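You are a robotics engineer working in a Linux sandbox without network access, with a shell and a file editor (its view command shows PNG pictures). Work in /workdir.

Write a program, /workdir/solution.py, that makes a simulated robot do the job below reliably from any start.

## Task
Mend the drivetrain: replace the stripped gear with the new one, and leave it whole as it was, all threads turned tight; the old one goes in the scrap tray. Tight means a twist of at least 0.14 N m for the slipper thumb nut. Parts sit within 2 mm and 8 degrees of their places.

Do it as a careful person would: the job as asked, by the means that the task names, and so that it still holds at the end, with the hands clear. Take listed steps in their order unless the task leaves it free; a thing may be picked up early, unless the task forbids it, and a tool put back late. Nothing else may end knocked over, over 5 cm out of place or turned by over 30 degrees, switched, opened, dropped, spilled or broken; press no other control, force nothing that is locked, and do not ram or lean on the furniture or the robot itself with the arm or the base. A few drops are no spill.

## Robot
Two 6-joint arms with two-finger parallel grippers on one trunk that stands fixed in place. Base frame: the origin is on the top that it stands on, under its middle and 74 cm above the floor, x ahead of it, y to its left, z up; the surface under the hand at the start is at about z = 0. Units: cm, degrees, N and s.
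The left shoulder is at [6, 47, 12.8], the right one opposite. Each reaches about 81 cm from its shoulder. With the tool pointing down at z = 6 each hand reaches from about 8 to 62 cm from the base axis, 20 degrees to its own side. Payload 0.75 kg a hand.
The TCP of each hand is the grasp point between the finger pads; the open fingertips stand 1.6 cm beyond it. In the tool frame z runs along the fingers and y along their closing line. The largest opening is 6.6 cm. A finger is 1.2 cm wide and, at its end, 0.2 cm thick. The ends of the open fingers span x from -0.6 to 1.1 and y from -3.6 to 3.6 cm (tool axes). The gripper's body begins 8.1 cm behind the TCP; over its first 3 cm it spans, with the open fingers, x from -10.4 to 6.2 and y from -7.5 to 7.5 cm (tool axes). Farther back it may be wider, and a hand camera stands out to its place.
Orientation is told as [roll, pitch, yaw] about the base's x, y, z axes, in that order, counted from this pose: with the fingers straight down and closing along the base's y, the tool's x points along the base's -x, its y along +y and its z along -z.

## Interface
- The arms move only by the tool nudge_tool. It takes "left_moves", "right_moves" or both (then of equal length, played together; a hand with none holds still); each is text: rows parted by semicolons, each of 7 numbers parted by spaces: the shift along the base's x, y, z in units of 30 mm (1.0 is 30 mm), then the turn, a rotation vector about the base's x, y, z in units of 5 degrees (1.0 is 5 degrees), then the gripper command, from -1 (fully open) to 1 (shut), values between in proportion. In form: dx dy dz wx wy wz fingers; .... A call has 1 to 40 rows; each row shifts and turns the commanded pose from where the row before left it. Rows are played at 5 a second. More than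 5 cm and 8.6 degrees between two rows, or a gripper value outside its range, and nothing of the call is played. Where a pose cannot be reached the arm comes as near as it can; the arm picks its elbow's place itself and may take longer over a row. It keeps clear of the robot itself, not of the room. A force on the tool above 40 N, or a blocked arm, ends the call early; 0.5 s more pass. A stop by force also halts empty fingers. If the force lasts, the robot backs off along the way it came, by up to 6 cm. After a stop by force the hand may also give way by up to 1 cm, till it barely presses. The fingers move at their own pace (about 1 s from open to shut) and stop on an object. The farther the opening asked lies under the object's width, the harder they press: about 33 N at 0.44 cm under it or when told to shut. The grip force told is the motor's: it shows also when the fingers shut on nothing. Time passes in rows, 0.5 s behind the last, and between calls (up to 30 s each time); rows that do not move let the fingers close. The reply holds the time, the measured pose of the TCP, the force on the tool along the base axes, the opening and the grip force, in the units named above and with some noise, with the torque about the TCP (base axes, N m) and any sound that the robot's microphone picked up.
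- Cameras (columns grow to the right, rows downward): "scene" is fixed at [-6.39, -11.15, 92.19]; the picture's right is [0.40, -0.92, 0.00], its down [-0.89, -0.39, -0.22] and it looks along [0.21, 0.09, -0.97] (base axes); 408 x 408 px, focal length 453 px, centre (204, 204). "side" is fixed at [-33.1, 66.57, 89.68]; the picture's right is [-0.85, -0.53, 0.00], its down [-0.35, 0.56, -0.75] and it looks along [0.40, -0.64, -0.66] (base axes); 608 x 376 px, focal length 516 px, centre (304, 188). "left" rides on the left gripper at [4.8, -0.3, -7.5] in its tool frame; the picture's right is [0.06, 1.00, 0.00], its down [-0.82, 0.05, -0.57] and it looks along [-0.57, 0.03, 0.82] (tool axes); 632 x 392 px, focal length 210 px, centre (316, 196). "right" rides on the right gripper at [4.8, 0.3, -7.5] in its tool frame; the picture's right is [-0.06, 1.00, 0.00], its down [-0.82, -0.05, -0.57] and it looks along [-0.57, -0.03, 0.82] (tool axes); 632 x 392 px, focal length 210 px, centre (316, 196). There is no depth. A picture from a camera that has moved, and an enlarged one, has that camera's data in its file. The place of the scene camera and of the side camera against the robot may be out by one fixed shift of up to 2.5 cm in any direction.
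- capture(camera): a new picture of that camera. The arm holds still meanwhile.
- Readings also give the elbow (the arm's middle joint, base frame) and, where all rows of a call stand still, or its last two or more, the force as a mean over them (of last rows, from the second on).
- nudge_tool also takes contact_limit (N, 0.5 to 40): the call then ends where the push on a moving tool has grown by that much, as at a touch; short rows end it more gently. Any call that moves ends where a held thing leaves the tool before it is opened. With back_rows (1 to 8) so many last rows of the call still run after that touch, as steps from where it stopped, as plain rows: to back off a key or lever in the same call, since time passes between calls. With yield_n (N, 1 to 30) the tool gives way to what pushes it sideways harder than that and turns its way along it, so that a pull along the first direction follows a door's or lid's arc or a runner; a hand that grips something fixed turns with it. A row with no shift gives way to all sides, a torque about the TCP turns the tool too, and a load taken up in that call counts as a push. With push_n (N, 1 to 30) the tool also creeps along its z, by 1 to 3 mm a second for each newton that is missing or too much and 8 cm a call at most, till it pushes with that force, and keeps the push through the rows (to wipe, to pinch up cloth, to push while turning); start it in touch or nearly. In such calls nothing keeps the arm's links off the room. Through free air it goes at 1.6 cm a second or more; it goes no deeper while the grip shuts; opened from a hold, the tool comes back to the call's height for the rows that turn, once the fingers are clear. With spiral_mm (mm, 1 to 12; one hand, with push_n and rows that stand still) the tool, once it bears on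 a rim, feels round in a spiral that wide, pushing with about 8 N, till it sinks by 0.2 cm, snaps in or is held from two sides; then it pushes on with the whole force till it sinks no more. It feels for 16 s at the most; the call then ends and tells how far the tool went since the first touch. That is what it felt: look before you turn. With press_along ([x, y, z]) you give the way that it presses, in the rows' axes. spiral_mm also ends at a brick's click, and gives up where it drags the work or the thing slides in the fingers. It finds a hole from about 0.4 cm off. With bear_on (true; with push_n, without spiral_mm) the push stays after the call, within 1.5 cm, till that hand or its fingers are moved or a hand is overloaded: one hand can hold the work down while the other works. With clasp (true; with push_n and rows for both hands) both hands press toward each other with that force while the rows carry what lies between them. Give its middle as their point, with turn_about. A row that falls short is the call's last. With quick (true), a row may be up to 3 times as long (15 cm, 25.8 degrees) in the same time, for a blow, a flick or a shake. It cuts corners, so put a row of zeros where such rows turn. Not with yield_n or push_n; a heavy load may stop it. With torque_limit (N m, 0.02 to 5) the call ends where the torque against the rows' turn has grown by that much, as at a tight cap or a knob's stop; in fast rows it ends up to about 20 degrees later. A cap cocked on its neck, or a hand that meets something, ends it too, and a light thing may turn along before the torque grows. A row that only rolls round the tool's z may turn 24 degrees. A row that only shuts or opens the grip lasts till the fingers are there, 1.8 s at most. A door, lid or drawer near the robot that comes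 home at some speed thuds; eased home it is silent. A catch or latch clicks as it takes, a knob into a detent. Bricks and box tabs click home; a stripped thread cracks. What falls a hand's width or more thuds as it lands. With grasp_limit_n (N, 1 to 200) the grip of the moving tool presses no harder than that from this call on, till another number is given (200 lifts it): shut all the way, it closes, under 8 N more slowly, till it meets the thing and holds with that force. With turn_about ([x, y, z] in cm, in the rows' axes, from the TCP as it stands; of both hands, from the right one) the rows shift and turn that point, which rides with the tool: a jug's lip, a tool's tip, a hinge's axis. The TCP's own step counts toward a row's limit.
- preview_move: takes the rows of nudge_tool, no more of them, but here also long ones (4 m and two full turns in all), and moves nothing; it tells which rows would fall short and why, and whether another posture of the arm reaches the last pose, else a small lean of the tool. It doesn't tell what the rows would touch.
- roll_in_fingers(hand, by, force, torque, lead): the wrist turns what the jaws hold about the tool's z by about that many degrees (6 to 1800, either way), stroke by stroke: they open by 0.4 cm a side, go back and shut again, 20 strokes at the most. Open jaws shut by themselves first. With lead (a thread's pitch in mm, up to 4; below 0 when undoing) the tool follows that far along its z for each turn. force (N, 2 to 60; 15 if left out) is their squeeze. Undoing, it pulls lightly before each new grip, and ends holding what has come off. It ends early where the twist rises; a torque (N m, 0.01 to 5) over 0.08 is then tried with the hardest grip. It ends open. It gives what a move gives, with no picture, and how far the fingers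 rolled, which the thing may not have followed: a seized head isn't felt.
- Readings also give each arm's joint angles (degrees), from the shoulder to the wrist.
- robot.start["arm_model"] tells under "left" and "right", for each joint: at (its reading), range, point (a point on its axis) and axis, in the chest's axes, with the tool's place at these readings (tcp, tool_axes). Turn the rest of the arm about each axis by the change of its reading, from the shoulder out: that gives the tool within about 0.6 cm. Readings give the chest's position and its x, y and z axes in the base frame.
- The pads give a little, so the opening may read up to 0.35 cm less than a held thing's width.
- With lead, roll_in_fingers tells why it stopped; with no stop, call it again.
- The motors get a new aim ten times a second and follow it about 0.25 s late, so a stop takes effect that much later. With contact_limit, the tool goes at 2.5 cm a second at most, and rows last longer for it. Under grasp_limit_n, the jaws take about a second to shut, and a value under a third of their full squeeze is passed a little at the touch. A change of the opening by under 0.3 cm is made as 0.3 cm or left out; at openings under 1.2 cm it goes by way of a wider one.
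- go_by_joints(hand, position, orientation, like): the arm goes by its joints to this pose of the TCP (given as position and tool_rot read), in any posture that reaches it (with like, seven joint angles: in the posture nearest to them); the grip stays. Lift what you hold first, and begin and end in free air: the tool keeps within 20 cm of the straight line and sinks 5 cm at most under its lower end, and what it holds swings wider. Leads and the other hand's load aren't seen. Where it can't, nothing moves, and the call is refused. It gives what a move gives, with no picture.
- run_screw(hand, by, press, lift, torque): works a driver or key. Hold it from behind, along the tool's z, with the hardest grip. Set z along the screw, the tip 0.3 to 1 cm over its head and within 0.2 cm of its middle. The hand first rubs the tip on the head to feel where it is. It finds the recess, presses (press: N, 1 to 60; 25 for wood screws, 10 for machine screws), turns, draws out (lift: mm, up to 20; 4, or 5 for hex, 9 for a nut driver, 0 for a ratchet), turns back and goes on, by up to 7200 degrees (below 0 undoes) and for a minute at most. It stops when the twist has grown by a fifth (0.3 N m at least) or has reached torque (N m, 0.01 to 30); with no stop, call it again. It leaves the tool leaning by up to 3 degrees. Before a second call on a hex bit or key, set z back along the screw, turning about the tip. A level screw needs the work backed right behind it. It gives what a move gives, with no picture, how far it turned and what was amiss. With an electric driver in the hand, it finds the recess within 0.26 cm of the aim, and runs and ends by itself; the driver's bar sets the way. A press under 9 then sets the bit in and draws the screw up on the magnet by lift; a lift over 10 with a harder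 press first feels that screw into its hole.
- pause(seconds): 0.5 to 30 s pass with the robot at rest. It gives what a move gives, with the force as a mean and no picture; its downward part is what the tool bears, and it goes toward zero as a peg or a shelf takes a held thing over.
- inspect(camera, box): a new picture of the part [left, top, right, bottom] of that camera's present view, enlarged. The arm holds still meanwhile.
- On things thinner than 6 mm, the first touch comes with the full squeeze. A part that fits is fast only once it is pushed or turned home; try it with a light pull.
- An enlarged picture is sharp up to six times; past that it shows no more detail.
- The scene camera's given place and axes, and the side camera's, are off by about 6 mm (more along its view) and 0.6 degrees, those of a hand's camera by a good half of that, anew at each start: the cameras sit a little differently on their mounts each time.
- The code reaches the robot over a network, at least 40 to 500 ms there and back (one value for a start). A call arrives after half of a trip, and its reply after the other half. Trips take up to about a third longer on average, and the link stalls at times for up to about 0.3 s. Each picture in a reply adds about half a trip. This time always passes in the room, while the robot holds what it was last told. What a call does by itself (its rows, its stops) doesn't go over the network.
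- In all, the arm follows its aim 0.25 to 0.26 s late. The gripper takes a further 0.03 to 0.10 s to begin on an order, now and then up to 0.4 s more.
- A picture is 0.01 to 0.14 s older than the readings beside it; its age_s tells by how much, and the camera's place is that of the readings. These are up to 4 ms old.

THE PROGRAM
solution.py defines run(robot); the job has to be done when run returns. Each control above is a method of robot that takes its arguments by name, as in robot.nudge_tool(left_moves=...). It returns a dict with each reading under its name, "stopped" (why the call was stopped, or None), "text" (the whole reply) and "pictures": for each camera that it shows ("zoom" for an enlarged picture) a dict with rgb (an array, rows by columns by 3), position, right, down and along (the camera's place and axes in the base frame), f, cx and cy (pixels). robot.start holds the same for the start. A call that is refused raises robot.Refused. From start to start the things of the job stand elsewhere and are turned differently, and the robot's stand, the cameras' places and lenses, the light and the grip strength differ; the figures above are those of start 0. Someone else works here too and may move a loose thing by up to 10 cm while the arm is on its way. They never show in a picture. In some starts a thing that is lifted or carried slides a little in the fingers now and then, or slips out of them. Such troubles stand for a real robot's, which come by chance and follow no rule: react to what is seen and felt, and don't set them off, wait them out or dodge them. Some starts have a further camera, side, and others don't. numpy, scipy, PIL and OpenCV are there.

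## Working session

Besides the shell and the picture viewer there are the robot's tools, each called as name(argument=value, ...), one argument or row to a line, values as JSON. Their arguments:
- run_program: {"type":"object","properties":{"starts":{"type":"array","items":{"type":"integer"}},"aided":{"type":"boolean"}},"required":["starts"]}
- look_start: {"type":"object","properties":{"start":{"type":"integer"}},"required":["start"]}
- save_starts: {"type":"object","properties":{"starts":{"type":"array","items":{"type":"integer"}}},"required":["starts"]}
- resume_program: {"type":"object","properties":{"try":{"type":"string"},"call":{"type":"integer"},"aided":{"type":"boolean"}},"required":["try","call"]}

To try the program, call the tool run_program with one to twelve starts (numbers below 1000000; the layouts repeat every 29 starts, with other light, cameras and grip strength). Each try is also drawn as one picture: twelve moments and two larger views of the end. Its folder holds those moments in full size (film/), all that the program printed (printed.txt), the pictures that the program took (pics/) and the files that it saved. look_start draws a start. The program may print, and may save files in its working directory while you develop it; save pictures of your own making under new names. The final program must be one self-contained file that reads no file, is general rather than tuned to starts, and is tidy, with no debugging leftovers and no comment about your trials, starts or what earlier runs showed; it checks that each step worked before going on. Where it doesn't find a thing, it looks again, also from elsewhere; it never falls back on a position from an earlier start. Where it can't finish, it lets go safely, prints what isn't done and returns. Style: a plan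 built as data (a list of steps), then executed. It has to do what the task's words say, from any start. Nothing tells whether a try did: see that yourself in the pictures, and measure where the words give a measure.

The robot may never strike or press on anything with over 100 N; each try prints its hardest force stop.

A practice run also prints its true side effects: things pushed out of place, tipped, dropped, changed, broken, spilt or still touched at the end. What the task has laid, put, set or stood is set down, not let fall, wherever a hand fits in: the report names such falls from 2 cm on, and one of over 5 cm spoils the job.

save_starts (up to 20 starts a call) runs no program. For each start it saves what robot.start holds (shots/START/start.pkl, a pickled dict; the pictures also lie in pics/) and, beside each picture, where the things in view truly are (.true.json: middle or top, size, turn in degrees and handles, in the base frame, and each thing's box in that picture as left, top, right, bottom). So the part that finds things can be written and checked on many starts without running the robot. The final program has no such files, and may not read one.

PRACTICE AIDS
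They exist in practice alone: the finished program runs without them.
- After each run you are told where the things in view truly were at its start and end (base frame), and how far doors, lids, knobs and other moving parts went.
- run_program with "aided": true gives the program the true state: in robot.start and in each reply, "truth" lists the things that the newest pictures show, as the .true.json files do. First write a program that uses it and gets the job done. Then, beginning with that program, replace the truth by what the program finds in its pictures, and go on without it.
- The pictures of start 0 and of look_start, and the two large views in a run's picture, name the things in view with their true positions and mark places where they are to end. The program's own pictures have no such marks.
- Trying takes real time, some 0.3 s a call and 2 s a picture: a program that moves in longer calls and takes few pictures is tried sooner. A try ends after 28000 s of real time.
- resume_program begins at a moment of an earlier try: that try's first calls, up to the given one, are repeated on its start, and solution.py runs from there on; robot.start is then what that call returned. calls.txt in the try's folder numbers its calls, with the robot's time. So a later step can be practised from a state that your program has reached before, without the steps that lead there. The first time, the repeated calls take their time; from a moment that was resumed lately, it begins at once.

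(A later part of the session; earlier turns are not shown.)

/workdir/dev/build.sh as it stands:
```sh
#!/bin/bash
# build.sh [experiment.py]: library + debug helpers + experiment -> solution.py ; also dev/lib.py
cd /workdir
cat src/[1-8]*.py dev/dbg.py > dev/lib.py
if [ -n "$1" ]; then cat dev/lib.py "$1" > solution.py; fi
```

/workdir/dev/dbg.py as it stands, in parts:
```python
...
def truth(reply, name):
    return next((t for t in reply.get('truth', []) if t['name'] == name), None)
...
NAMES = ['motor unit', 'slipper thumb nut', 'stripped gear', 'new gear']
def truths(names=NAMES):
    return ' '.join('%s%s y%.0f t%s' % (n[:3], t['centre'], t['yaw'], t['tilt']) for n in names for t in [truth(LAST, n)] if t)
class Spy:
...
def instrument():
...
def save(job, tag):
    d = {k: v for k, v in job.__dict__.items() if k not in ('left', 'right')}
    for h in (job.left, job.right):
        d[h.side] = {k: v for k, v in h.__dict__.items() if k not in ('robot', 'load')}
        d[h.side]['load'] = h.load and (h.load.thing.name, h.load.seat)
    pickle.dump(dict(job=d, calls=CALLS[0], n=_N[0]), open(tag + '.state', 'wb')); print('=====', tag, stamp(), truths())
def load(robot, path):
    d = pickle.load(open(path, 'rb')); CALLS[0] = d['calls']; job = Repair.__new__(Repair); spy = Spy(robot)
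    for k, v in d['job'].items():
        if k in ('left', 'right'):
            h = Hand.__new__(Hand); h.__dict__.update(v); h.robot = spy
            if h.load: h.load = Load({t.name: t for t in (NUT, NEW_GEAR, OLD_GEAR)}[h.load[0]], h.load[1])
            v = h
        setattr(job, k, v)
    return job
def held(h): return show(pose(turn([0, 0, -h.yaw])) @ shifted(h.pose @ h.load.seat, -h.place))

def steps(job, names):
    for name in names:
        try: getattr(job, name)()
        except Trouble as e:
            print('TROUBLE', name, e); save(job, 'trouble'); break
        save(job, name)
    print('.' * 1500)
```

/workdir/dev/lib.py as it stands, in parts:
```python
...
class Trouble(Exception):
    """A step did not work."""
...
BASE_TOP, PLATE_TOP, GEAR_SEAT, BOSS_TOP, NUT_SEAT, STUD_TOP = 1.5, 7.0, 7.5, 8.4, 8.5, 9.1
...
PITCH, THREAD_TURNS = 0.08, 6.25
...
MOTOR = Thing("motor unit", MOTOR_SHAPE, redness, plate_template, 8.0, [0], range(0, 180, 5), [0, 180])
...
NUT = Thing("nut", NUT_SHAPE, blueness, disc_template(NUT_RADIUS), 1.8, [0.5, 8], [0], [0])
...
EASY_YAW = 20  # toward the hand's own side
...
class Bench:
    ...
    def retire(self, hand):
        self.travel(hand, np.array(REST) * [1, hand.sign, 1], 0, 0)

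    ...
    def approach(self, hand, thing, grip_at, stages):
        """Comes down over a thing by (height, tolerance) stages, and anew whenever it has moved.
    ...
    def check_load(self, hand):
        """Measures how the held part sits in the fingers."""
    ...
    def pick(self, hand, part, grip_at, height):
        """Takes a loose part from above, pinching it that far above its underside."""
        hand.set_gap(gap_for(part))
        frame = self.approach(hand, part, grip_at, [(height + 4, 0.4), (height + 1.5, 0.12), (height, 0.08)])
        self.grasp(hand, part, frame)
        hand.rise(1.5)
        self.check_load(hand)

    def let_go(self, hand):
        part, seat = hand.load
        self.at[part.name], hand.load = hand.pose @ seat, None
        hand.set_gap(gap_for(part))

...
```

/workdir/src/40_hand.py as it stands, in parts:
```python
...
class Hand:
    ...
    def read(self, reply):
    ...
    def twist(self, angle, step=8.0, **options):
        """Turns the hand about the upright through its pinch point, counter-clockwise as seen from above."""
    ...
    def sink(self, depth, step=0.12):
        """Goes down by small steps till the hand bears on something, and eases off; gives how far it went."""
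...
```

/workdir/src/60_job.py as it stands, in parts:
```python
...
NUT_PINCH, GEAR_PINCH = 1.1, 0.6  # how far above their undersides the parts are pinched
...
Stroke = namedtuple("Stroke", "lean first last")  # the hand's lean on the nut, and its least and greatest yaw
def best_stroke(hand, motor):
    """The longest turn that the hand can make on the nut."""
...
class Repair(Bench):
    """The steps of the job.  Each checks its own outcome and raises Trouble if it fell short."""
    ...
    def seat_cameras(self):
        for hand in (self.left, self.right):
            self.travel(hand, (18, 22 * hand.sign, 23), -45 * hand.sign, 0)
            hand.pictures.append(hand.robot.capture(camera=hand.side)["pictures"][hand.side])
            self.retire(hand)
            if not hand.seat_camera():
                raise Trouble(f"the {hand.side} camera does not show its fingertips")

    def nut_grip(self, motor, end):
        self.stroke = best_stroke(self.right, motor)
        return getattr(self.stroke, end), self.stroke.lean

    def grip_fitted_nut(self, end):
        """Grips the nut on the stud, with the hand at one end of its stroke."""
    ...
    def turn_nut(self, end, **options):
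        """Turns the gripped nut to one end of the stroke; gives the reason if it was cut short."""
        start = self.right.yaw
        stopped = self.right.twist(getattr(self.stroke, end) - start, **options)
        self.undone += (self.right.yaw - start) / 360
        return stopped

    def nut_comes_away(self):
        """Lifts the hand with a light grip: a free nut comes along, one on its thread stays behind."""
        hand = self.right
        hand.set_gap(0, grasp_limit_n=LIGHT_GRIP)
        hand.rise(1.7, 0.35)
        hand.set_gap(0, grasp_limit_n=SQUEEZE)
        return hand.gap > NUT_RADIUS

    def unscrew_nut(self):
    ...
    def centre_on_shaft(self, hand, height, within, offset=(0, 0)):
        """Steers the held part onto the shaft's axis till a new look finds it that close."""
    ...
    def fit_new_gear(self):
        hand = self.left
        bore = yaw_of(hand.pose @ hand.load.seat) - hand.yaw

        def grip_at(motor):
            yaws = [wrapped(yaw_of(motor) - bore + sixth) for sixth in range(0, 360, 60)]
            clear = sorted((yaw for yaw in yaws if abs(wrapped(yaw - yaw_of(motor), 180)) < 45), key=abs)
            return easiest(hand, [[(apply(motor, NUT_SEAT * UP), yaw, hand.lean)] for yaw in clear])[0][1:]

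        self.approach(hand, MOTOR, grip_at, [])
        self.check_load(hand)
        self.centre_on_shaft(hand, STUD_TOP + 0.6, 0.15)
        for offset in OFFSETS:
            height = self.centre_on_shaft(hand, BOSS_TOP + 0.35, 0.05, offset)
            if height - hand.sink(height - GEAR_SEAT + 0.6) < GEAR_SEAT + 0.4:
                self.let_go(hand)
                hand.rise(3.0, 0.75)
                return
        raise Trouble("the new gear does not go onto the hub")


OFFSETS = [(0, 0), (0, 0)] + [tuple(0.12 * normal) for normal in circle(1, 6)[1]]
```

run_program(
  starts=[0,15,9,19],
  aided=true,
)

```text
start 0: the program crashed; ended at 272 s after 143 calls; force stops 0; side effects: sp nut is still touched; picture: runs/025_start0/film.png
truly, at the start (base frame, cm): motor unit middle [19.8, -2.2, 4.5], turned -69.0 degrees; new gear middle [18.2, 19.0, 1.9], turned -96.0 degrees; slipper thumb nut middle [19.3, -0.7, 9.2], turned -69.0 degrees; stripped gear middle [19.3, -0.7, 8.0], turned -69.0 degrees; scrap top [16.3, -24.1, 0.4], turned -67.0 degrees; leaflet middle [43.0, 0.1, 13.3], turned -78.0 degrees; spares board middle [15.7, 19.2, 1.0], turned -96.0 degrees; scrap tray middle [16.3, -24.1, 1.4], turned -67.0 degrees; orange phase lead middle [40.4, -45.9, 1.0]; orange bullet plug middle [49.6, -43.7, 1.3], turned -90.0 degrees; second lead board middle [42.8, -45.9, 0.4], turned -90.0 degrees; orange bullet plug middle [49.6, -48.1, 1.3], turned -90.0 degrees; blue phase lead middle [40.4, 41.7, 1.0]; blue bullet plug middle [49.5, 39.5, 1.3], turned -90.0 degrees; blue bullet plug middle [49.5, 43.9, 1.3], turned -90.0 degrees; first lead board middle [42.8, 46.2, 0.4], turned -90.0 degrees
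truly, at the end (base frame, cm): motor unit middle [19.8, -2.2, 4.5], turned -69.0 degrees; new gear middle [18.2, 19.0, 1.9], turned -96.0 degrees; slipper thumb nut middle [19.4, -0.3, 12.1], turned -32.0 degrees; stripped gear middle [19.3, -0.7, 8.0], turned -69.0 degrees; scrap top [16.3, -24.1, 0.4], turned -67.0 degrees; leaflet middle [43.0, 0.1, 13.3], turned -78.0 degrees; spares board middle [15.7, 19.2, 1.0], turned -96.0 degrees; scrap tray middle [16.3, -24.1, 1.4], turned -67.0 degrees; blue phase lead middle [40.4, 41.7, 1.0]; first lead board middle [42.8, 46.2, 0.4], turned -90.0 degrees; yellow phase lead middle [40.3, 50.7, 1.0]; blue bullet plug middle [49.5, 39.5, 1.3], turned -90.0 degrees; blue bullet plug middle [49.5, 43.9, 1.3], turned -90.0 degrees; yellow bullet plug middle [49.5, 48.5, 1.3], turned -90.0 degrees; yellow bullet plug middle [49.5, 52.9, 1.3], turned -90.0 degrees
0. -0.] yaw 15.5 gap 2.08
c129 t250 twist 120 r [18.603 -0.295 10.265] yaw 34.6 lean 20.1 J1 68.7 F [ -9. -22.   0.] Mz -0.11 gap 2.08 mot[19.8, -2.2, 4.5] y-69 t0 sli[19.3, -0.7, 9.7] y-138 t0 str[19.3, -0.7, 8.0] y-69 t0 new[18.2, 19.0, 1.9] y-96 t0
  !! c131 stopped in row 7 (right hand): the held thing left the tool; the commanded pose is now the measured one None []
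c131 t253 rise 1.70 r [18.892 -0.089 11.381] yaw 34.7 lean 20.1 J1 68.6 F [2. 7. 2.] Mz 0.05 gap 0.59 mot[19.8, -2.2, 4.5] y-69 t0 sli[19.3, -0.7, 9.7] y-137 t0 str[19.3, -0.7, 8.0] y-69 t0 new[18.2, 19.0, 1.9] y-96 t0
c134 t260 twist -120 r [19.029 -0.256 11.323] yaw -85.2 lean 19.4 J1 70.1 F [ 5. 12.  0.] Mz 0.01 gap 3.99 mot[19.8, -2.2, 4.5] y-69 t0 sli[19.3, -0.7, 9.7] y-137 t0 str[19.3, -0.7, 8.0] y-69 t0 new[18.2, 19.0, 1.9] y-96 t0
  see v021 r motor unit [18.77 -0.29  0.46] lean [-0. -0.] yaw -69.7 share 0.99 177 tilt [-2.7 -1.5]
   go r [18.8 -0.7 11.6] in 0.15 n 2  [ 0.03 -0.    0.   -0.1  -0.26  0.19]
  grasp nut [-0.07 -0.08 -0.95] lean [-0.  0.] yaw 15.5 gap 2.08
c139 t267 twist 120 r [18.618 -0.266 10.254] yaw 34.7 lean 20.2 J1 68.8 F [-10. -21.   0.] Mz -0.04 gap 1.98 mot[19.8, -2.2, 4.5] y-69 t0 sli[19.3, -0.7, 9.8] y-31 t1 str[19.3, -0.7, 8.0] y-69 t0 new[18.2, 19.0, 1.9] y-96 t0
c141 t271 rise 1.70 r [18.755 -0.008 12.32 ] yaw 34.8 lean 20.2 J1 68.8 F [-2. -8. -7.] Mz -0.05 gap 2.01 mot[19.8, -2.2, 4.5] y-69 t0 sli[19.4, -0.4, 11.9] y-32 t0 str[19.3, -0.7, 8.0] y-69 t0 new[18.2, 19.0, 1.9] y-96 t0
  load v022 nut [-0.05 -0.02 -0.89] lean [-0.6  0.8] yaw 15.0 share 0.80 51 gap 1.98 mot[19.8, -2.2, 4.5] y-69 t0 sli[19.4, -0.3, 12.1] y-32 t0 str[19.3, -0.7, 8.0] y-69 t0 new[18.2, 19.0, 1.9] y-96 t0
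Traceback (most recent call last):
  File "solution.py", line 1041, in run
    job.seat_cameras(); job.unscrew_nut(); save(job, 'unscrew_nut'); VERBOSE[0] = 2
                                           ~~~~^^^^^^^^^^^^^^^^^^^^
  File "solution.py", line 1018, in save
    pickle.dump(dict(job=d, calls=CALLS[0], n=_N[0]), open(tag + '.state', 'wb')); print('=====', tag, stamp(), truths())
    ~~~~~~~~~~~^^^^^^^^^^^^^^^^^^^^^^^^^^^^^^^^^^^^^^^^^^^^^^^^^^^^^^^^^^^^^^^^^^
_pickle.PicklingError: Can't pickle <class '<run_path>.Stroke'>: import of module '<run_path>' failed

start 15: the program crashed; ended at 348 s after 181 calls; force stops 0; side effects: sp nut is still touched; picture: runs/025_start15/film.png
truly, at the start (base frame, cm): motor unit middle [11.7, -4.4, 4.5], turned -87.0 degrees; new gear middle [11.0, 16.1, 1.9], turned -79.0 degrees; slipper thumb nut middle [11.6, -2.8, 9.2], turned -87.0 degrees; stripped gear middle [11.6, -2.8, 8.0], turned -87.0 degrees; scrap top [10.8, -25.8, 0.4], turned -118.0 degrees; leaflet middle [36.4, -8.6, 13.3], turned -80.0 degrees; spares board middle [8.5, 15.6, 1.0], turned -79.0 degrees; scrap tray middle [10.8, -25.8, 1.4], turned -118.0 degrees; orange phase lead middle [35.4, -50.9, 1.0]; orange bullet plug middle [44.6, -48.7, 1.3], turned -90.0 degrees; second lead board middle [37.8, -50.9, 0.4], turned -90.0 degrees; orange bullet plug middle [44.6, -53.1, 1.3], turned -90.0 degrees; blue phase lead middle [35.4, 36.7, 1.0]
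truly, at the end (base frame, cm): motor unit middle [11.7, -4.4, 4.5], turned -87.0 degrees; new gear middle [11.0, 16.1, 1.9], turned -79.0 degrees; slipper thumb nut middle [11.6, -2.4, 11.3], turned 0.0 degrees; stripped gear middle [11.6, -2.8, 8.0], turned -90.0 degrees; scrap top [10.8, -25.8, 0.4], turned -118.0 degrees; spares board middle [8.5, 15.6, 1.0], turned -79.0 degrees; leaflet middle [36.4, -8.6, 13.3], turned -80.0 degrees; blue phase lead middle [35.4, 36.7, 1.0]; scrap tray middle [10.8, -25.8, 1.4], turned -118.0 degrees; first lead board middle [37.8, 41.2, 0.4], turned -90.0 degrees; yellow phase lead middle [35.3, 45.7, 1.0]; blue bullet plug middle [44.5, 34.5, 1.3], turned -90.0 degrees; blue bullet plug middle [44.5, 38.9, 1.3], turned -90.0 degrees; yellow bullet plug middle [44.5, 43.5, 1.3], turned -90.0 degrees
9] lean [-0.  0.] yaw -20.2 gap 1.97
c167 t323 twist 90 r [11.934 -2.895 10.177] yaw 18.6 lean 35.9 J1 69.1 F [ -6. -14.  -1.] Mz -0.12 gap 1.97 mot[11.7, -4.4, 4.5] y-87 t0 sli[11.6, -2.8, 9.7] y-91 t0 str[11.6, -2.8, 8.0] y-90 t0 new[11.0, 16.1, 1.9] y-79 t0
  !! c169 stopped in row 9 (right hand): the held thing left the tool; the commanded pose is now the measured one None []
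c169 t328 rise 1.70 r [11.793 -2.651 11.729] yaw 19.6 lean 35.9 J1 69.4 F [3. 6. 2.] Mz 0.13 gap 0.0 mot[11.7, -4.4, 4.5] y-87 t0 sli[11.6, -2.8, 9.7] y-90 t0 str[11.6, -2.8, 8.0] y-90 t0 new[11.0, 16.1, 1.9] y-79 t0
c172 t334 twist -90 r [11.725 -2.717 11.931] yaw -69.9 lean 36.0 J1 71.6 F [ 5. 12. -0.] Mz 0.05 gap 3.99 mot[11.7, -4.4, 4.5] y-87 t0 sli[11.6, -2.8, 9.7] y-90 t0 str[11.6, -2.8, 8.0] y-90 t0 new[11.0, 16.1, 1.9] y-79 t0
  see v027 r motor unit [11.62 -2.89  0.06] lean [-0.  0.] yaw -90.5 share 0.94 145 tilt [ 1.  -2.6]
   go r [11.8 -3.5 11. ] in 0.15 n 2  [ 0.06  0.05  0.06  0.11 -0.4   0.18]
  grasp nut [-0.07 -0.   -1.15] lean [ 0. -0.] yaw -20.3 gap 1.97
c177 t342 twist 90 r [11.854 -2.896 10.327] yaw 19.1 lean 36.1 J1 69.2 F [ -6. -17.   0.] Mz -0.08 gap 1.97 mot[11.7, -4.4, 4.5] y-87 t0 sli[11.6, -2.8, 9.7] y0 t4 str[11.6, -2.8, 8.0] y-90 t0 new[11.0, 16.1, 1.9] y-79 t0
c179 t346 rise 1.70 r [11.916 -2.641 11.737] yaw 19.5 lean 36.1 J1 69.3 F [-1. -2. -6.] Mz -0.09 gap 2.02 mot[11.7, -4.4, 4.5] y-87 t0 sli[11.7, -2.5, 11.2] y0 t4 str[11.6, -2.8, 8.0] y-90 t0 new[11.0, 16.1, 1.9] y-79 t0
  load v028 nut [-0.07 -0.05 -1.15] lean [-1.5  1.3] yaw -20.5 share 0.83 55 gap 1.97 mot[11.7, -4.4, 4.5] y-87 t0 sli[11.6, -2.4, 11.3] y0 t4 str[11.6, -2.8, 8.0] y-90 t0 new[11.0, 16.1, 1.9] y-79 t0
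Traceback (most recent call last):
  File "solution.py", line 1041, in run
    job.seat_cameras(); job.unscrew_nut(); save(job, 'unscrew_nut'); VERBOSE[0] = 2
                                           ~~~~^^^^^^^^^^^^^^^^^^^^
  File "solution.py", line 1018, in save
    pickle.dump(dict(job=d, calls=CALLS[0], n=_N[0]), open(tag + '.state', 'wb')); print('=====', tag, stamp(), truths())
    ~~~~~~~~~~~^^^^^^^^^^^^^^^^^^^^^^^^^^^^^^^^^^^^^^^^^^^^^^^^^^^^^^^^^^^^^^^^^^
_pickle.PicklingError: Can't pickle <class '<run_path>.Stroke'>: import of module '<run_path>' failed

start 9: the program crashed; ended at 275 s after 148 calls; force stops 0; side effects: sp nut is still touched; picture: runs/025_start9/film.png
truly, at the start (base frame, cm): motor unit middle [19.6, -8.1, 4.5], turned -119.0 degrees; new gear middle [18.0, 16.2, 1.9], turned -82.0 degrees; slipper thumb nut middle [20.4, -6.7, 9.2], turned -119.0 degrees; stripped gear middle [20.4, -6.7, 8.0], turned -119.0 degrees; scrap top [12.7, -27.0, 0.4], turned -111.0 degrees; leaflet middle [42.1, -4.7, 13.3], turned -81.0 degrees; orange bullet plug middle [49.5, -48.7, 1.3], turned -90.0 degrees; orange phase lead middle [40.3, -50.9, 1.0]; second lead board middle [42.8, -50.9, 0.4], turned -90.0 degrees; orange bullet plug middle [49.5, -53.1, 1.3], turned -90.0 degrees; spares board middle [15.5, 15.9, 1.0], turned -82.0 degrees; scrap tray middle [12.7, -27.0, 1.4], turned -111.0 degrees; blue phase lead middle [40.4, 36.7, 1.0]; blue bullet plug middle [49.5, 34.5, 1.3], turned -90.0 degrees
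truly, at the end (base frame, cm): motor unit middle [19.6, -8.1, 4.5], turned -119.0 degrees; new gear middle [18.0, 16.2, 1.9], turned -82.0 degrees; slipper thumb nut middle [20.9, -6.7, 11.5], turned -54.0 degrees; stripped gear middle [20.4, -6.7, 8.0], turned -119.0 degrees; scrap top [12.7, -27.0, 0.4], turned -111.0 degrees; leaflet middle [42.1, -4.7, 13.3], turned -81.0 degrees; scrap tray middle [12.7, -27.0, 1.4], turned -111.0 degrees; spares board middle [15.5, 15.9, 1.0], turned -82.0 degrees; blue phase lead middle [40.4, 36.7, 1.0]; yellow phase lead middle [40.3, 45.7, 1.0]; first lead board middle [42.8, 41.2, 0.4], turned -90.0 degrees; blue bullet plug middle [49.5, 34.5, 1.3], turned -90.0 degrees; blue bullet plug middle [49.5, 38.9, 1.3], turned -90.0 degrees; yellow bullet plug middle [49.5, 43.5, 1.3], turned -90.0 degrees; yellow bullet plug middle [49.5, 47.9, 1.3], turned -90.0 degrees
9.7 gap 2.05
c134 t251 twist 121 r [20.025 -6.413 10.631] yaw 30.5 lean 32.3 J1 61.7 F [-11. -17.   1.] Mz -0.13 gap 1.95 mot[19.6, -8.1, 4.5] y-119 t0 sli[20.4, -6.7, 9.7] y-171 t0 str[20.4, -6.7, 8.0] y-119 t0 new[18.0, 16.2, 1.9] y-82 t0
  !! c136 stopped in row 8 (right hand): the held thing left the tool; the commanded pose is now the measured one None []
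c136 t255 rise 1.70 r [20.444 -6.302 12.166] yaw 30.2 lean 32.3 J1 61.5 F [-2. -3. -0.] Mz -0.06 gap 0.09 mot[19.6, -8.1, 4.5] y-119 t0 sli[20.4, -6.7, 9.7] y-171 t0 str[20.4, -6.7, 8.0] y-119 t0 new[18.0, 16.2, 1.9] y-82 t0
c139 t262 twist -120 r [20.466 -6.368 12.311] yaw -90.0 lean 31.4 J1 62.6 F [ 6. 10. -1.] Mz 0.07 gap 4.0 mot[19.6, -8.1, 4.5] y-119 t0 sli[20.4, -6.7, 9.7] y-171 t0 str[20.4, -6.7, 8.0] y-119 t0 new[18.0, 16.2, 1.9] y-82 t0
  see v021 r motor unit [20.54 -6.6   0.57] lean [0. 0.] yaw -120.3 share 0.98 158 tilt [-2.5 -1.6]
   go r [20.5 -7.2 11.6] in 0.15 n 2  [-0.08 -0.    0.09 -0.06  0.07 -0.  ]
  grasp nut [-0.16 -0.13 -0.81] lean [0. 0.] yaw -30.1 gap 2.11
c144 t270 twist 120 r [20.61  -6.506 10.496] yaw 29.2 lean 31.8 J1 61.1 F [ -9. -15.  -2.] Mz -0.1 gap 2.11 mot[19.6, -8.1, 4.5] y-119 t0 sli[20.8, -6.8, 9.9] y-55 t1 str[20.4, -6.7, 8.0] y-119 t0 new[18.0, 16.2, 1.9] y-82 t0
c146 t274 rise 1.70 r [20.703 -6.407 11.968] yaw 29.7 lean 31.8 J1 61.2 F [ 0.  1. -6.] Mz -0.05 gap 2.17 mot[19.6, -8.1, 4.5] y-119 t0 sli[20.9, -6.7, 11.4] y-54 t2 str[20.4, -6.7, 8.0] y-119 t0 new[18.0, 16.2, 1.9] y-82 t0
  load v022 nut [-0.18 -0.04 -0.81] lean [-1.4  1.8] yaw -30.0 share 0.99 79 gap 2.11 mot[19.6, -8.1, 4.5] y-119 t0 sli[20.9, -6.7, 11.5] y-54 t2 str[20.4, -6.7, 8.0] y-119 t0 new[18.0, 16.2, 1.9] y-82 t0
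Traceback (most recent call last):
  File "solution.py", line 1041, in run
    job.seat_cameras(); job.unscrew_nut(); save(job, 'unscrew_nut'); VERBOSE[0] = 2
                                           ~~~~^^^^^^^^^^^^^^^^^^^^
  File "solution.py", line 1018, in save
    pickle.dump(dict(job=d, calls=CALLS[0], n=_N[0]), open(tag + '.state', 'wb')); print('=====', tag, stamp(), truths())
    ~~~~~~~~~~~^^^^^^^^^^^^^^^^^^^^^^^^^^^^^^^^^^^^^^^^^^^^^^^^^^^^^^^^^^^^^^^^^^
_pickle.PicklingError: Can't pickle <class '<run_path>.Stroke'>: import of module '<run_path>' failed

start 19: the program crashed; ended at 320 s after 202 calls; force stops 0; side effects: sp nut is still touched; picture: runs/025_start19/film.png
truly, at the start (base frame, cm): motor unit middle [20.4, 1.1, 4.5], turned -77.0 degrees; new gear middle [17.3, 22.4, 1.9], turned -107.0 degrees; slipper thumb nut middle [20.0, 2.6, 9.2], turned -77.0 degrees; stripped gear middle [20.0, 2.6, 8.0], turned -77.0 degrees; scrap top [14.9, -20.0, 0.4], turned -92.0 degrees; leaflet middle [44.3, -2.8, 13.3], turned -82.0 degrees; spares board middle [14.9, 23.1, 1.0], turned -107.0 degrees; scrap tray middle [14.9, -20.0, 1.4], turned -92.0 degrees; blue phase lead middle [40.4, 41.7, 1.0]; blue bullet plug middle [49.5, 39.5, 1.3], turned -90.0 degrees; first lead board middle [42.8, 46.2, 0.4], turned -90.0 degrees; blue bullet plug middle [49.5, 43.9, 1.3], turned -90.0 degrees; yellow phase lead middle [40.3, 50.7, 1.0]; yellow bullet plug middle [49.5, 48.5, 1.3], turned -90.0 degrees; orange phase lead middle [40.4, -45.9, 1.0]; orange bullet plug middle [49.6, -43.7, 1.3], turned -90.0 degrees
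truly, at the end (base frame, cm): motor unit middle [20.4, 1.1, 4.5], turned -77.0 degrees; new gear middle [17.3, 22.4, 1.9], turned -107.0 degrees; slipper thumb nut middle [20.2, 2.9, 12.2], turned -41.0 degrees; stripped gear middle [20.0, 2.6, 8.0], turned -77.0 degrees; scrap top [14.9, -20.0, 0.4], turned -92.0 degrees; leaflet middle [44.3, -2.8, 13.3], turned -82.0 degrees; spares board middle [14.9, 23.1, 1.0], turned -107.0 degrees; scrap tray middle [14.9, -20.0, 1.4], turned -92.0 degrees; blue phase lead middle [40.4, 41.7, 1.0]; first lead board middle [42.8, 46.2, 0.4], turned -90.0 degrees; yellow phase lead middle [40.3, 50.7, 1.0]; blue bullet plug middle [49.5, 39.5, 1.3], turned -90.0 degrees; blue bullet plug middle [49.5, 43.9, 1.3], turned -90.0 degrees; yellow bullet plug middle [49.5, 48.5, 1.3], turned -90.0 degrees
-1.23] lean [-0.  0.] yaw 13.3 gap 2.05
c189 t300 twist 80 r [19.601  3.208  9.687] yaw -10.2 lean 32.5 J1 63.1 F [-10. -18.  -5.] Mz -0.15 gap 2.03 mot[20.4, 1.1, 4.5] y-77 t0 sli[20.0, 2.6, 9.7] y-129 t0 str[20.0, 2.6, 8.0] y-77 t0 new[17.3, 22.4, 1.9] y-107 t0
  !! c191 stopped in row 6 (right hand): the held thing left the tool; the commanded pose is now the measured one None []
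c191 t304 rise 1.70 r [19.732  3.478 10.998] yaw -10.1 lean 32.5 J1 63.1 F [-2. -6. -2.] Mz -0.15 gap 0.0 mot[20.4, 1.1, 4.5] y-77 t0 sli[20.0, 2.6, 9.7] y-123 t0 str[20.0, 2.6, 8.0] y-77 t0 new[17.3, 22.4, 1.9] y-107 t0
c194 t309 twist -80 r [19.677  3.502 10.76 ] yaw -90.0 lean 31.3 J1 71.6 F [ 4. 14. -1.] Mz 0.05 gap 4.0 mot[20.4, 1.1, 4.5] y-77 t0 sli[20.0, 2.6, 9.7] y-123 t0 str[20.0, 2.6, 8.0] y-77 t0 new[17.3, 22.4, 1.9] y-107 t0
  see v029 r motor unit [19.54  3.2   0.05] lean [-0. -0.] yaw -76.4 share 0.98 157 tilt [-1.2  2.3]
   go r [19.5  2.6 11. ] in 0.15 n 1  [-0.03  0.12 -0.03 -0.07  0.22  0.03]
  grasp nut [-0.19 -0.01 -1.15] lean [0. 0.] yaw 13.7 gap 2.05
c198 t315 twist 80 r [20.007  3.208 10.267] yaw -11.0 lean 32.3 J1 62.5 F [ -8. -14.  -2.] Mz -0.1 gap 2.03 mot[20.4, 1.1, 4.5] y-77 t0 sli[20.2, 2.7, 10.4] y-42 t1 str[20.0, 2.6, 8.0] y-77 t0 new[17.3, 22.4, 1.9] y-107 t0
c200 t319 rise 1.70 r [20.038  3.418 12.066] yaw -10.6 lean 32.3 J1 62.7 F [10. 19.  1.] Mz 0.19 gap 2.08 mot[20.4, 1.1, 4.5] y-77 t0 sli[20.2, 2.9, 12.2] y-41 t1 str[20.0, 2.6, 8.0] y-77 t0 new[17.3, 22.4, 1.9] y-107 t0
  load v030 nut [-0.19  0.   -1.07] lean [0.  0.5] yaw 13.7 share 0.97 74 gap 2.03 mot[20.4, 1.1, 4.5] y-77 t0 sli[20.2, 2.9, 12.2] y-41 t1 str[20.0, 2.6, 8.0] y-77 t0 new[17.3, 22.4, 1.9] y-107 t0
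Traceback (most recent call last):
  File "solution.py", line 1041, in run
    job.seat_cameras(); job.unscrew_nut(); save(job, 'unscrew_nut'); VERBOSE[0] = 2
                                           ~~~~^^^^^^^^^^^^^^^^^^^^
  File "solution.py", line 1018, in save
    pickle.dump(dict(job=d, calls=CALLS[0], n=_N[0]), open(tag + '.state', 'wb')); print('=====', tag, stamp(), truths())
    ~~~~~~~~~~~^^^^^^^^^^^^^^^^^^^^^^^^^^^^^^^^^^^^^^^^^^^^^^^^^^^^^^^^^^^^^^^^^^
_pickle.PicklingError: Can't pickle <class '<run_path>.Stroke'>: import of module '<run_path>' failed
```

```bash
cd /workdir && python3 - <<'E'
p='src/60_job.py'; s=open(p).read()
s=s.replace('''        raise Trouble("the new gear does not go onto the hub")

''','''        raise Trouble("the new gear does not go onto the hub")

    def take_nut(self):
        self.retire(self.left)
        lean = best_stroke(self.right, self.motor).lean
        self.pick(self.right, NUT, lambda nut: (-EASY_YAW, lean), NUT_PINCH)

    def start_nut(self):
        hand = self.right
        self.approach(hand, MOTOR, lambda motor: (self.nut_grip(motor, "last")[0], hand.lean), [])
        self.check_load(hand)
        for offset in OFFSETS:
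            self.centre_on_shaft(hand, STUD_TOP + 0.7, 0.15)
            self.centre_on_shaft(hand, STUD_TOP + 0.3, 0.05, offset)
            hand.sink(0.8)
            self.undone = THREAD_TURNS
            self.turn_nut("first")
            if not self.nut_comes_away():
                return self.let_go(hand)
            hand.twist(self.stroke.last - hand.yaw)
        raise Trouble("the nut does not catch its thread")

    def tighten_nut(self):
        while self.undone > -3:
            self.grip_fitted_nut("last")
            stopped = self.turn_nut("first", torque_limit=0.2)
            self.let_go(self.right)
            if stopped and self.undone < 1:
                return
        raise Trouble("the nut does not come tight")

''')
open(p,'w').write(s)
p='dev/dbg.py'; s=open(p).read()
s=s.replace("""if k not in ('left', 'right')}
""","""if k not in ('left', 'right')}
    d['stroke'] = job.stroke and tuple(job.stroke)
""",1)
s=s.replace("""        setattr(job, k, v)
""","""        setattr(job, k, Stroke(*v) if k == 'stroke' and v else v)
""")
s=s[:s.index('def steps(job')]+'''def steps(job, names):
    for name in names:
        try: getattr(job, name)()
        except Trouble as e:
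            print('TROUBLE', name, e); save(job, 'trouble'); break
        except Exception:
            traceback.print_exc(file=sys.stdout); break
        save(job, name)
    print('.' * 1500)
def cut(s): return s
'''
s=s.replace("""def truths(names=NAMES):
    return ' '.join('%s%s y%.0f t%s' % (n[:3], t['centre'], t['yaw'], t['tilt']) for n in names for t in [truth(LAST, n)] if t)""","""SHOWN = {}
def truths(names=NAMES):
    out = []
    for n in names:
        t = truth(LAST, n)
        if t:
            s = '%s%s y%.0f t%s' % (n[:3], t['centre'], t['yaw'], t['tilt'])
            if SHOWN.get(n) != s: out.append(s)
            SHOWN[n] = s
    return ' '.join(out)""")
open(p,'w').write(s)
E
cat > dev/e.py <<'E'
def run(robot):
    instrument(); VERBOSE[0] = 0
    job = Repair(Spy(robot))
    job.seat_cameras(); job.unscrew_nut(); save(job, 'unscrew_nut'); VERBOSE[0] = 2
    steps(job, ['set_nut_aside', 'take_old_gear', 'scrap_old_gear', 'take_new_gear', 'fit_new_gear', 'take_nut', 'start_nut', 'tighten_nut'])
    print(truth(LAST, 'slipper thumb nut'))
E
dev/build.sh dev/e.py; python3 -c "import solution"
```

```text
(no output)
```

run_program(
  starts=[0,15,9],
  aided=true,
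)

```text
start 0: the program ran to its end; ended at 713 s after 430 calls; force stops 0; side effects: none; picture: runs/026_start0/film.png
truly, at the start (base frame, cm): motor unit middle [19.8, -2.2, 4.5], turned -69.0 degrees; new gear middle [18.2, 19.0, 1.9], turned -96.0 degrees; slipper thumb nut middle [19.3, -0.7, 9.2], turned -69.0 degrees; stripped gear middle [19.3, -0.7, 8.0], turned -69.0 degrees; scrap top [16.3, -24.1, 0.4], turned -67.0 degrees; leaflet middle [43.0, 0.1, 13.3], turned -78.0 degrees; spares board middle [15.7, 19.2, 1.0], turned -96.0 degrees; scrap tray middle [16.3, -24.1, 1.4], turned -67.0 degrees; orange phase lead middle [40.4, -45.9, 1.0]; orange bullet plug middle [49.6, -43.7, 1.3], turned -90.0 degrees; second lead board middle [42.8, -45.9, 0.4], turned -90.0 degrees; orange bullet plug middle [49.6, -48.1, 1.3], turned -90.0 degrees; blue phase lead middle [40.4, 41.7, 1.0]; blue bullet plug middle [49.5, 39.5, 1.3], turned -90.0 degrees; blue bullet plug middle [49.5, 43.9, 1.3], turned -90.0 degrees; first lead board middle [42.8, 46.2, 0.4], turned -90.0 degrees
truly, at the end (base frame, cm): motor unit middle [19.6, -2.7, 4.5], turned -67.0 degrees; new gear middle [19.0, -1.3, 8.0], turned -67.0 degrees; slipper thumb nut middle [19.0, -1.3, 9.2], turned 6.0 degrees; stripped gear middle [15.9, -24.2, 0.9], turned -19.0 degrees; scrap top [16.3, -24.1, 0.4], turned -67.0 degrees; spares board middle [15.7, 19.3, 1.0], turned -96.0 degrees; leaflet middle [43.0, 0.1, 13.3], turned -78.0 degrees; scrap tray middle [16.3, -24.1, 1.4], turned -67.0 degrees; blue phase lead middle [40.4, 41.7, 1.0]; first lead board middle [42.8, 46.2, 0.4], turned -90.0 degrees; yellow phase lead middle [40.3, 50.7, 1.0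]; blue bullet plug middle [49.5, 39.5, 1.3], turned -90.0 degrees; blue bullet plug middle [49.5, 43.9, 1.3], turned -90.0 degrees; yellow bullet plug middle [49.5, 48.5, 1.3], turned -90.0 degrees
 -0.483  9.723] yaw 34.3 lean 19.5 J1 68.7 F [ -6. -18.  -3.] Mz -0.05 gap 3.96 
  see v085 r motor unit [18.55 -0.38  0.17] lean [ 0. -0.] yaw -69.1 share 0.99 141 tilt [-2.9 -2.2]
   go r [18.9 -0.2 10.8] in 0.15 n 1  [-0.07  0.03 -0.04 -0.1   0.12  0.04]
c428 t705 gap r [18.566 -0.368  9.865] yaw 35.4 lean 19.9 J1 69.0 F [-0. -5.  2.] Mz -0.02 gap 2.11 
  grasp nut [-0.03  0.   -1.18] lean [0. 0.] yaw -104.5 gap 2.11
  !! c429 stopped in row 16 (right hand): the held thing left the tool; the commanded pose is now the measured one None []
c429 t711 twist -120 r [18.112  0.304 10.749] yaw -74.0 lean 19.9 J1 70.0 F [1. 2. 1.] Mz 0.09 gap 0.0 mot[19.6, -2.7, 4.5] y-67 t0 sli[19.0, -1.3, 9.2] y6 t0 new[19.0, -1.3, 8.0] y-67 t0
c430 t713 gap r [17.999  0.313 10.779] yaw -73.9 lean 18.8 J1 70.0 F [-2. -4. -1.] Mz -0.05 gap 3.99 
===== tighten_nut c430 t713 
.......................................................................................................................................................................................................................................................................................................................................................................................................................................................................................................................................................................................................................................................................................................................................................................................................................................................................................................................................................................................................................................................................................................................................................................................................................................................................................................................................................................................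.....................................................................................................................................................................
{'name': 'slipper thumb nut', 'centre': [19.0, -1.3, 9.2], 'size': [2.2, 2.2, 1.4], 'yaw': 6.0, 'tilt': 0, 'foot_top_z': [8.5, 9.9]}

start 15: the program ran to its end; ended at 361 s after 191 calls; force stops 0; side effects: sp nut is still touched; sp leaflet is still touched; picture: runs/026_start15/film.png
truly, at the start (base frame, cm): motor unit middle [11.7, -4.4, 4.5], turned -87.0 degrees; new gear middle [11.0, 16.1, 1.9], turned -79.0 degrees; slipper thumb nut middle [11.6, -2.8, 9.2], turned -87.0 degrees; stripped gear middle [11.6, -2.8, 8.0], turned -87.0 degrees; scrap top [10.8, -25.8, 0.4], turned -118.0 degrees; leaflet middle [36.4, -8.6, 13.3], turned -80.0 degrees; spares board middle [8.5, 15.6, 1.0], turned -79.0 degrees; scrap tray middle [10.8, -25.8, 1.4], turned -118.0 degrees; orange phase lead middle [35.4, -50.9, 1.0]; orange bullet plug middle [44.6, -48.7, 1.3], turned -90.0 degrees; second lead board middle [37.8, -50.9, 0.4], turned -90.0 degrees; orange bullet plug middle [44.6, -53.1, 1.3], turned -90.0 degrees; blue phase lead middle [35.4, 36.7, 1.0]
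truly, at the end (base frame, cm): motor unit middle [11.7, -4.4, 4.5], turned -87.0 degrees; new gear middle [11.0, 16.1, 1.9], turned -79.0 degrees; slipper thumb nut middle [24.9, -24.8, 15.4], turned -39.0 degrees; stripped gear middle [11.6, -2.8, 8.0], turned -87.0 degrees; scrap top [10.8, -25.8, 0.4], turned -118.0 degrees; leaflet middle [36.7, -8.6, 13.3], turned -79.0 degrees; scrap tray middle [10.8, -25.8, 1.4], turned -118.0 degrees; blue phase lead middle [35.4, 36.7, 1.0]; first lead board middle [37.8, 41.2, 0.4], turned -90.0 degrees; yellow phase lead middle [35.3, 45.7, 1.0]; blue bullet plug middle [44.5, 34.5, 1.3], turned -90.0 degrees; blue bullet plug middle [44.5, 38.9, 1.3], turned -90.0 degrees; spares board middle [8.5, 15.6, 1.0], turned -79.0 degrees; orange phase lead middle [35.4, -50.9, 1.0]; yellow bullet plug middle [44.5, 43.5, 1.3], turned -90.0 degrees; second lead board middle [37.8, -50.9, 0.4], turned -90.0 degrees
manded pose is now the measured one None []
  see v027 r motor unit [11.59 -2.88  0.06] lean [ 0. -0.] yaw -90.5 share 0.94 143 tilt [ 1.  -2.6]
  grasp nut [-0.06 -0.02 -0.87] lean [-0.  0.] yaw -20.2 gap 1.97
  load v028 nut [-0.06 -0.04 -0.86] lean [-1.4  1.5] yaw -20.1 share 0.90 60 gap 1.97 mot[11.7, -4.4, 4.5] y-87 t0 sli[11.6, -2.4, 11.3] y0 t4 str[11.6, -2.8, 8.0] y-87 t0 new[11.0, 16.1, 1.9] y-79 t0
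===== unscrew_nut c186 t354 
c187 t355 rise 1.90 r [11.834 -2.594 13.386] yaw 19.8 lean 35.9 J1 69.3 F [ 0.  1. -6.] Mz -0.06 gap 1.97 sli[11.6, -2.4, 13.1] y0 t4
   go r [ 25.6 -25.2  16.9] in 1.0 n 2  [ 0.03 -0.04  0.06  0.18 -0.46 -0.12]
  see v029 r scrap tray [ 11.71 -26.04   0.2 ] lean [0. 0.] yaw 57.6 share 0.90 111 tilt [-0.1 -2.5]
TROUBLE set_nut_aside there is no room for the nut
===== trouble c191 t359 sli[24.9, -24.8, 15.5] y-39 t5
............................................................................................................................................................................................................................................................................................................................................................................................................................................................................................................................................................................................................................................................................................................................................................................................................................................................................................................................................................................................................................................................................................................................................................................................................................................................................................................................................................................................................................................................................................................................................................
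{'name': 'slipper thumb nut', 'centre': [24.9, -24.8, 15.5], 'size': [2.2, 2.2, 1.4], 'yaw': -39.0, 'tilt': 5, 'foot_top_z': [14.6, 16.3]}

start 9: the program ran to its end; ended at 718 s after 444 calls; force stops 0; side effects: none; picture: runs/026_start9/film.png
truly, at the start (base frame, cm): motor unit middle [19.6, -8.1, 4.5], turned -119.0 degrees; new gear middle [18.0, 16.2, 1.9], turned -82.0 degrees; slipper thumb nut middle [20.4, -6.7, 9.2], turned -119.0 degrees; stripped gear middle [20.4, -6.7, 8.0], turned -119.0 degrees; scrap top [12.7, -27.0, 0.4], turned -111.0 degrees; leaflet middle [42.1, -4.7, 13.3], turned -81.0 degrees; orange bullet plug middle [49.5, -48.7, 1.3], turned -90.0 degrees; orange phase lead middle [40.3, -50.9, 1.0]; second lead board middle [42.8, -50.9, 0.4], turned -90.0 degrees; orange bullet plug middle [49.5, -53.1, 1.3], turned -90.0 degrees; spares board middle [15.5, 15.9, 1.0], turned -82.0 degrees; scrap tray middle [12.7, -27.0, 1.4], turned -111.0 degrees; blue phase lead middle [40.4, 36.7, 1.0]; blue bullet plug middle [49.5, 34.5, 1.3], turned -90.0 degrees
truly, at the end (base frame, cm): motor unit middle [19.5, -9.3, 4.5], turned -120.0 degrees; new gear middle [20.3, -7.8, 8.0], turned -61.0 degrees; slipper thumb nut middle [20.3, -7.9, 9.2], turned -47.0 degrees; stripped gear middle [12.0, -27.9, 0.9], turned -161.0 degrees; scrap top [12.2, -27.7, 0.4], turned -111.0 degrees; leaflet middle [42.1, -4.7, 13.3], turned -81.0 degrees; scrap tray middle [12.2, -27.7, 1.4], turned -111.0 degrees; spares board middle [15.5, 15.9, 1.0], turned -82.0 degrees; blue phase lead middle [40.4, 36.7, 1.0]; yellow phase lead middle [40.3, 45.7, 1.0]; first lead board middle [42.8, 41.2, 0.4], turned -90.0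 degrees; blue bullet plug middle [49.5, 34.5, 1.3], turned -90.0 degrees; blue bullet plug middle [49.5, 38.9, 1.3], turned -90.0 degrees; yellow bullet plug middle [49.5, 43.5, 1.3], turned -90.0 degrees
67] yaw 39.3 lean 31.0 J1 62.9 F [ -8. -14.  -2.] Mz -0.09 gap 3.94 
  see v083 r motor unit [19.85 -6.86  0.36] lean [-0.  0.] yaw -120.0 share 1.00 168 tilt [-3.4 -3.2]
   go r [20.3 -6.5 10.9] in 0.15 n 1  [-0.09  0.03 -0.02  0.04  0.39 -0.04]
c442 t710 gap r [19.931 -6.867  9.875] yaw 40.2 lean 31.7 J1 63.3 F [ -6. -14.  -1.] Mz -0.08 gap 2.11 
  grasp nut [-0.05  0.06 -1.01] lean [-0. -0.] yaw -160.2 gap 2.11
  !! c443 stopped in row 15 (right hand): the held thing left the tool; the commanded pose is now the measured one None []
c443 t716 twist -120 r [19.688 -6.469 10.752] yaw -60.6 lean 31.7 J1 56.6 F [-3. -3. -0.] Mz -0.1 gap 0.0 mot[19.5, -9.3, 4.5] y-120 t0 sli[20.3, -7.9, 9.2] y-47 t0 new[20.3, -7.8, 8.0] y-61 t0
c444 t718 gap r [19.688 -6.469 10.762] yaw -60.6 lean 30.4 J1 56.6 F [-3. -3.  0.] Mz -0.1 gap 4.0 
===== tighten_nut c444 t718 
..................................................................................................................................................................................................................................................................................................................................................................................................................................................................................................................................................................................................................................................................................................................................................................................................................................................................................................................................................................................................................................................................................................................................................................................................................................................................................................................................................................................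..........................................................................................................................................................................
{'name': 'slipper thumb nut', 'centre': [20.3, -7.9, 9.2], 'size': [2.2, 2.2, 1.4], 'yaw': -47.0, 'tilt': 0, 'foot_top_z': [8.5, 9.9]}
```

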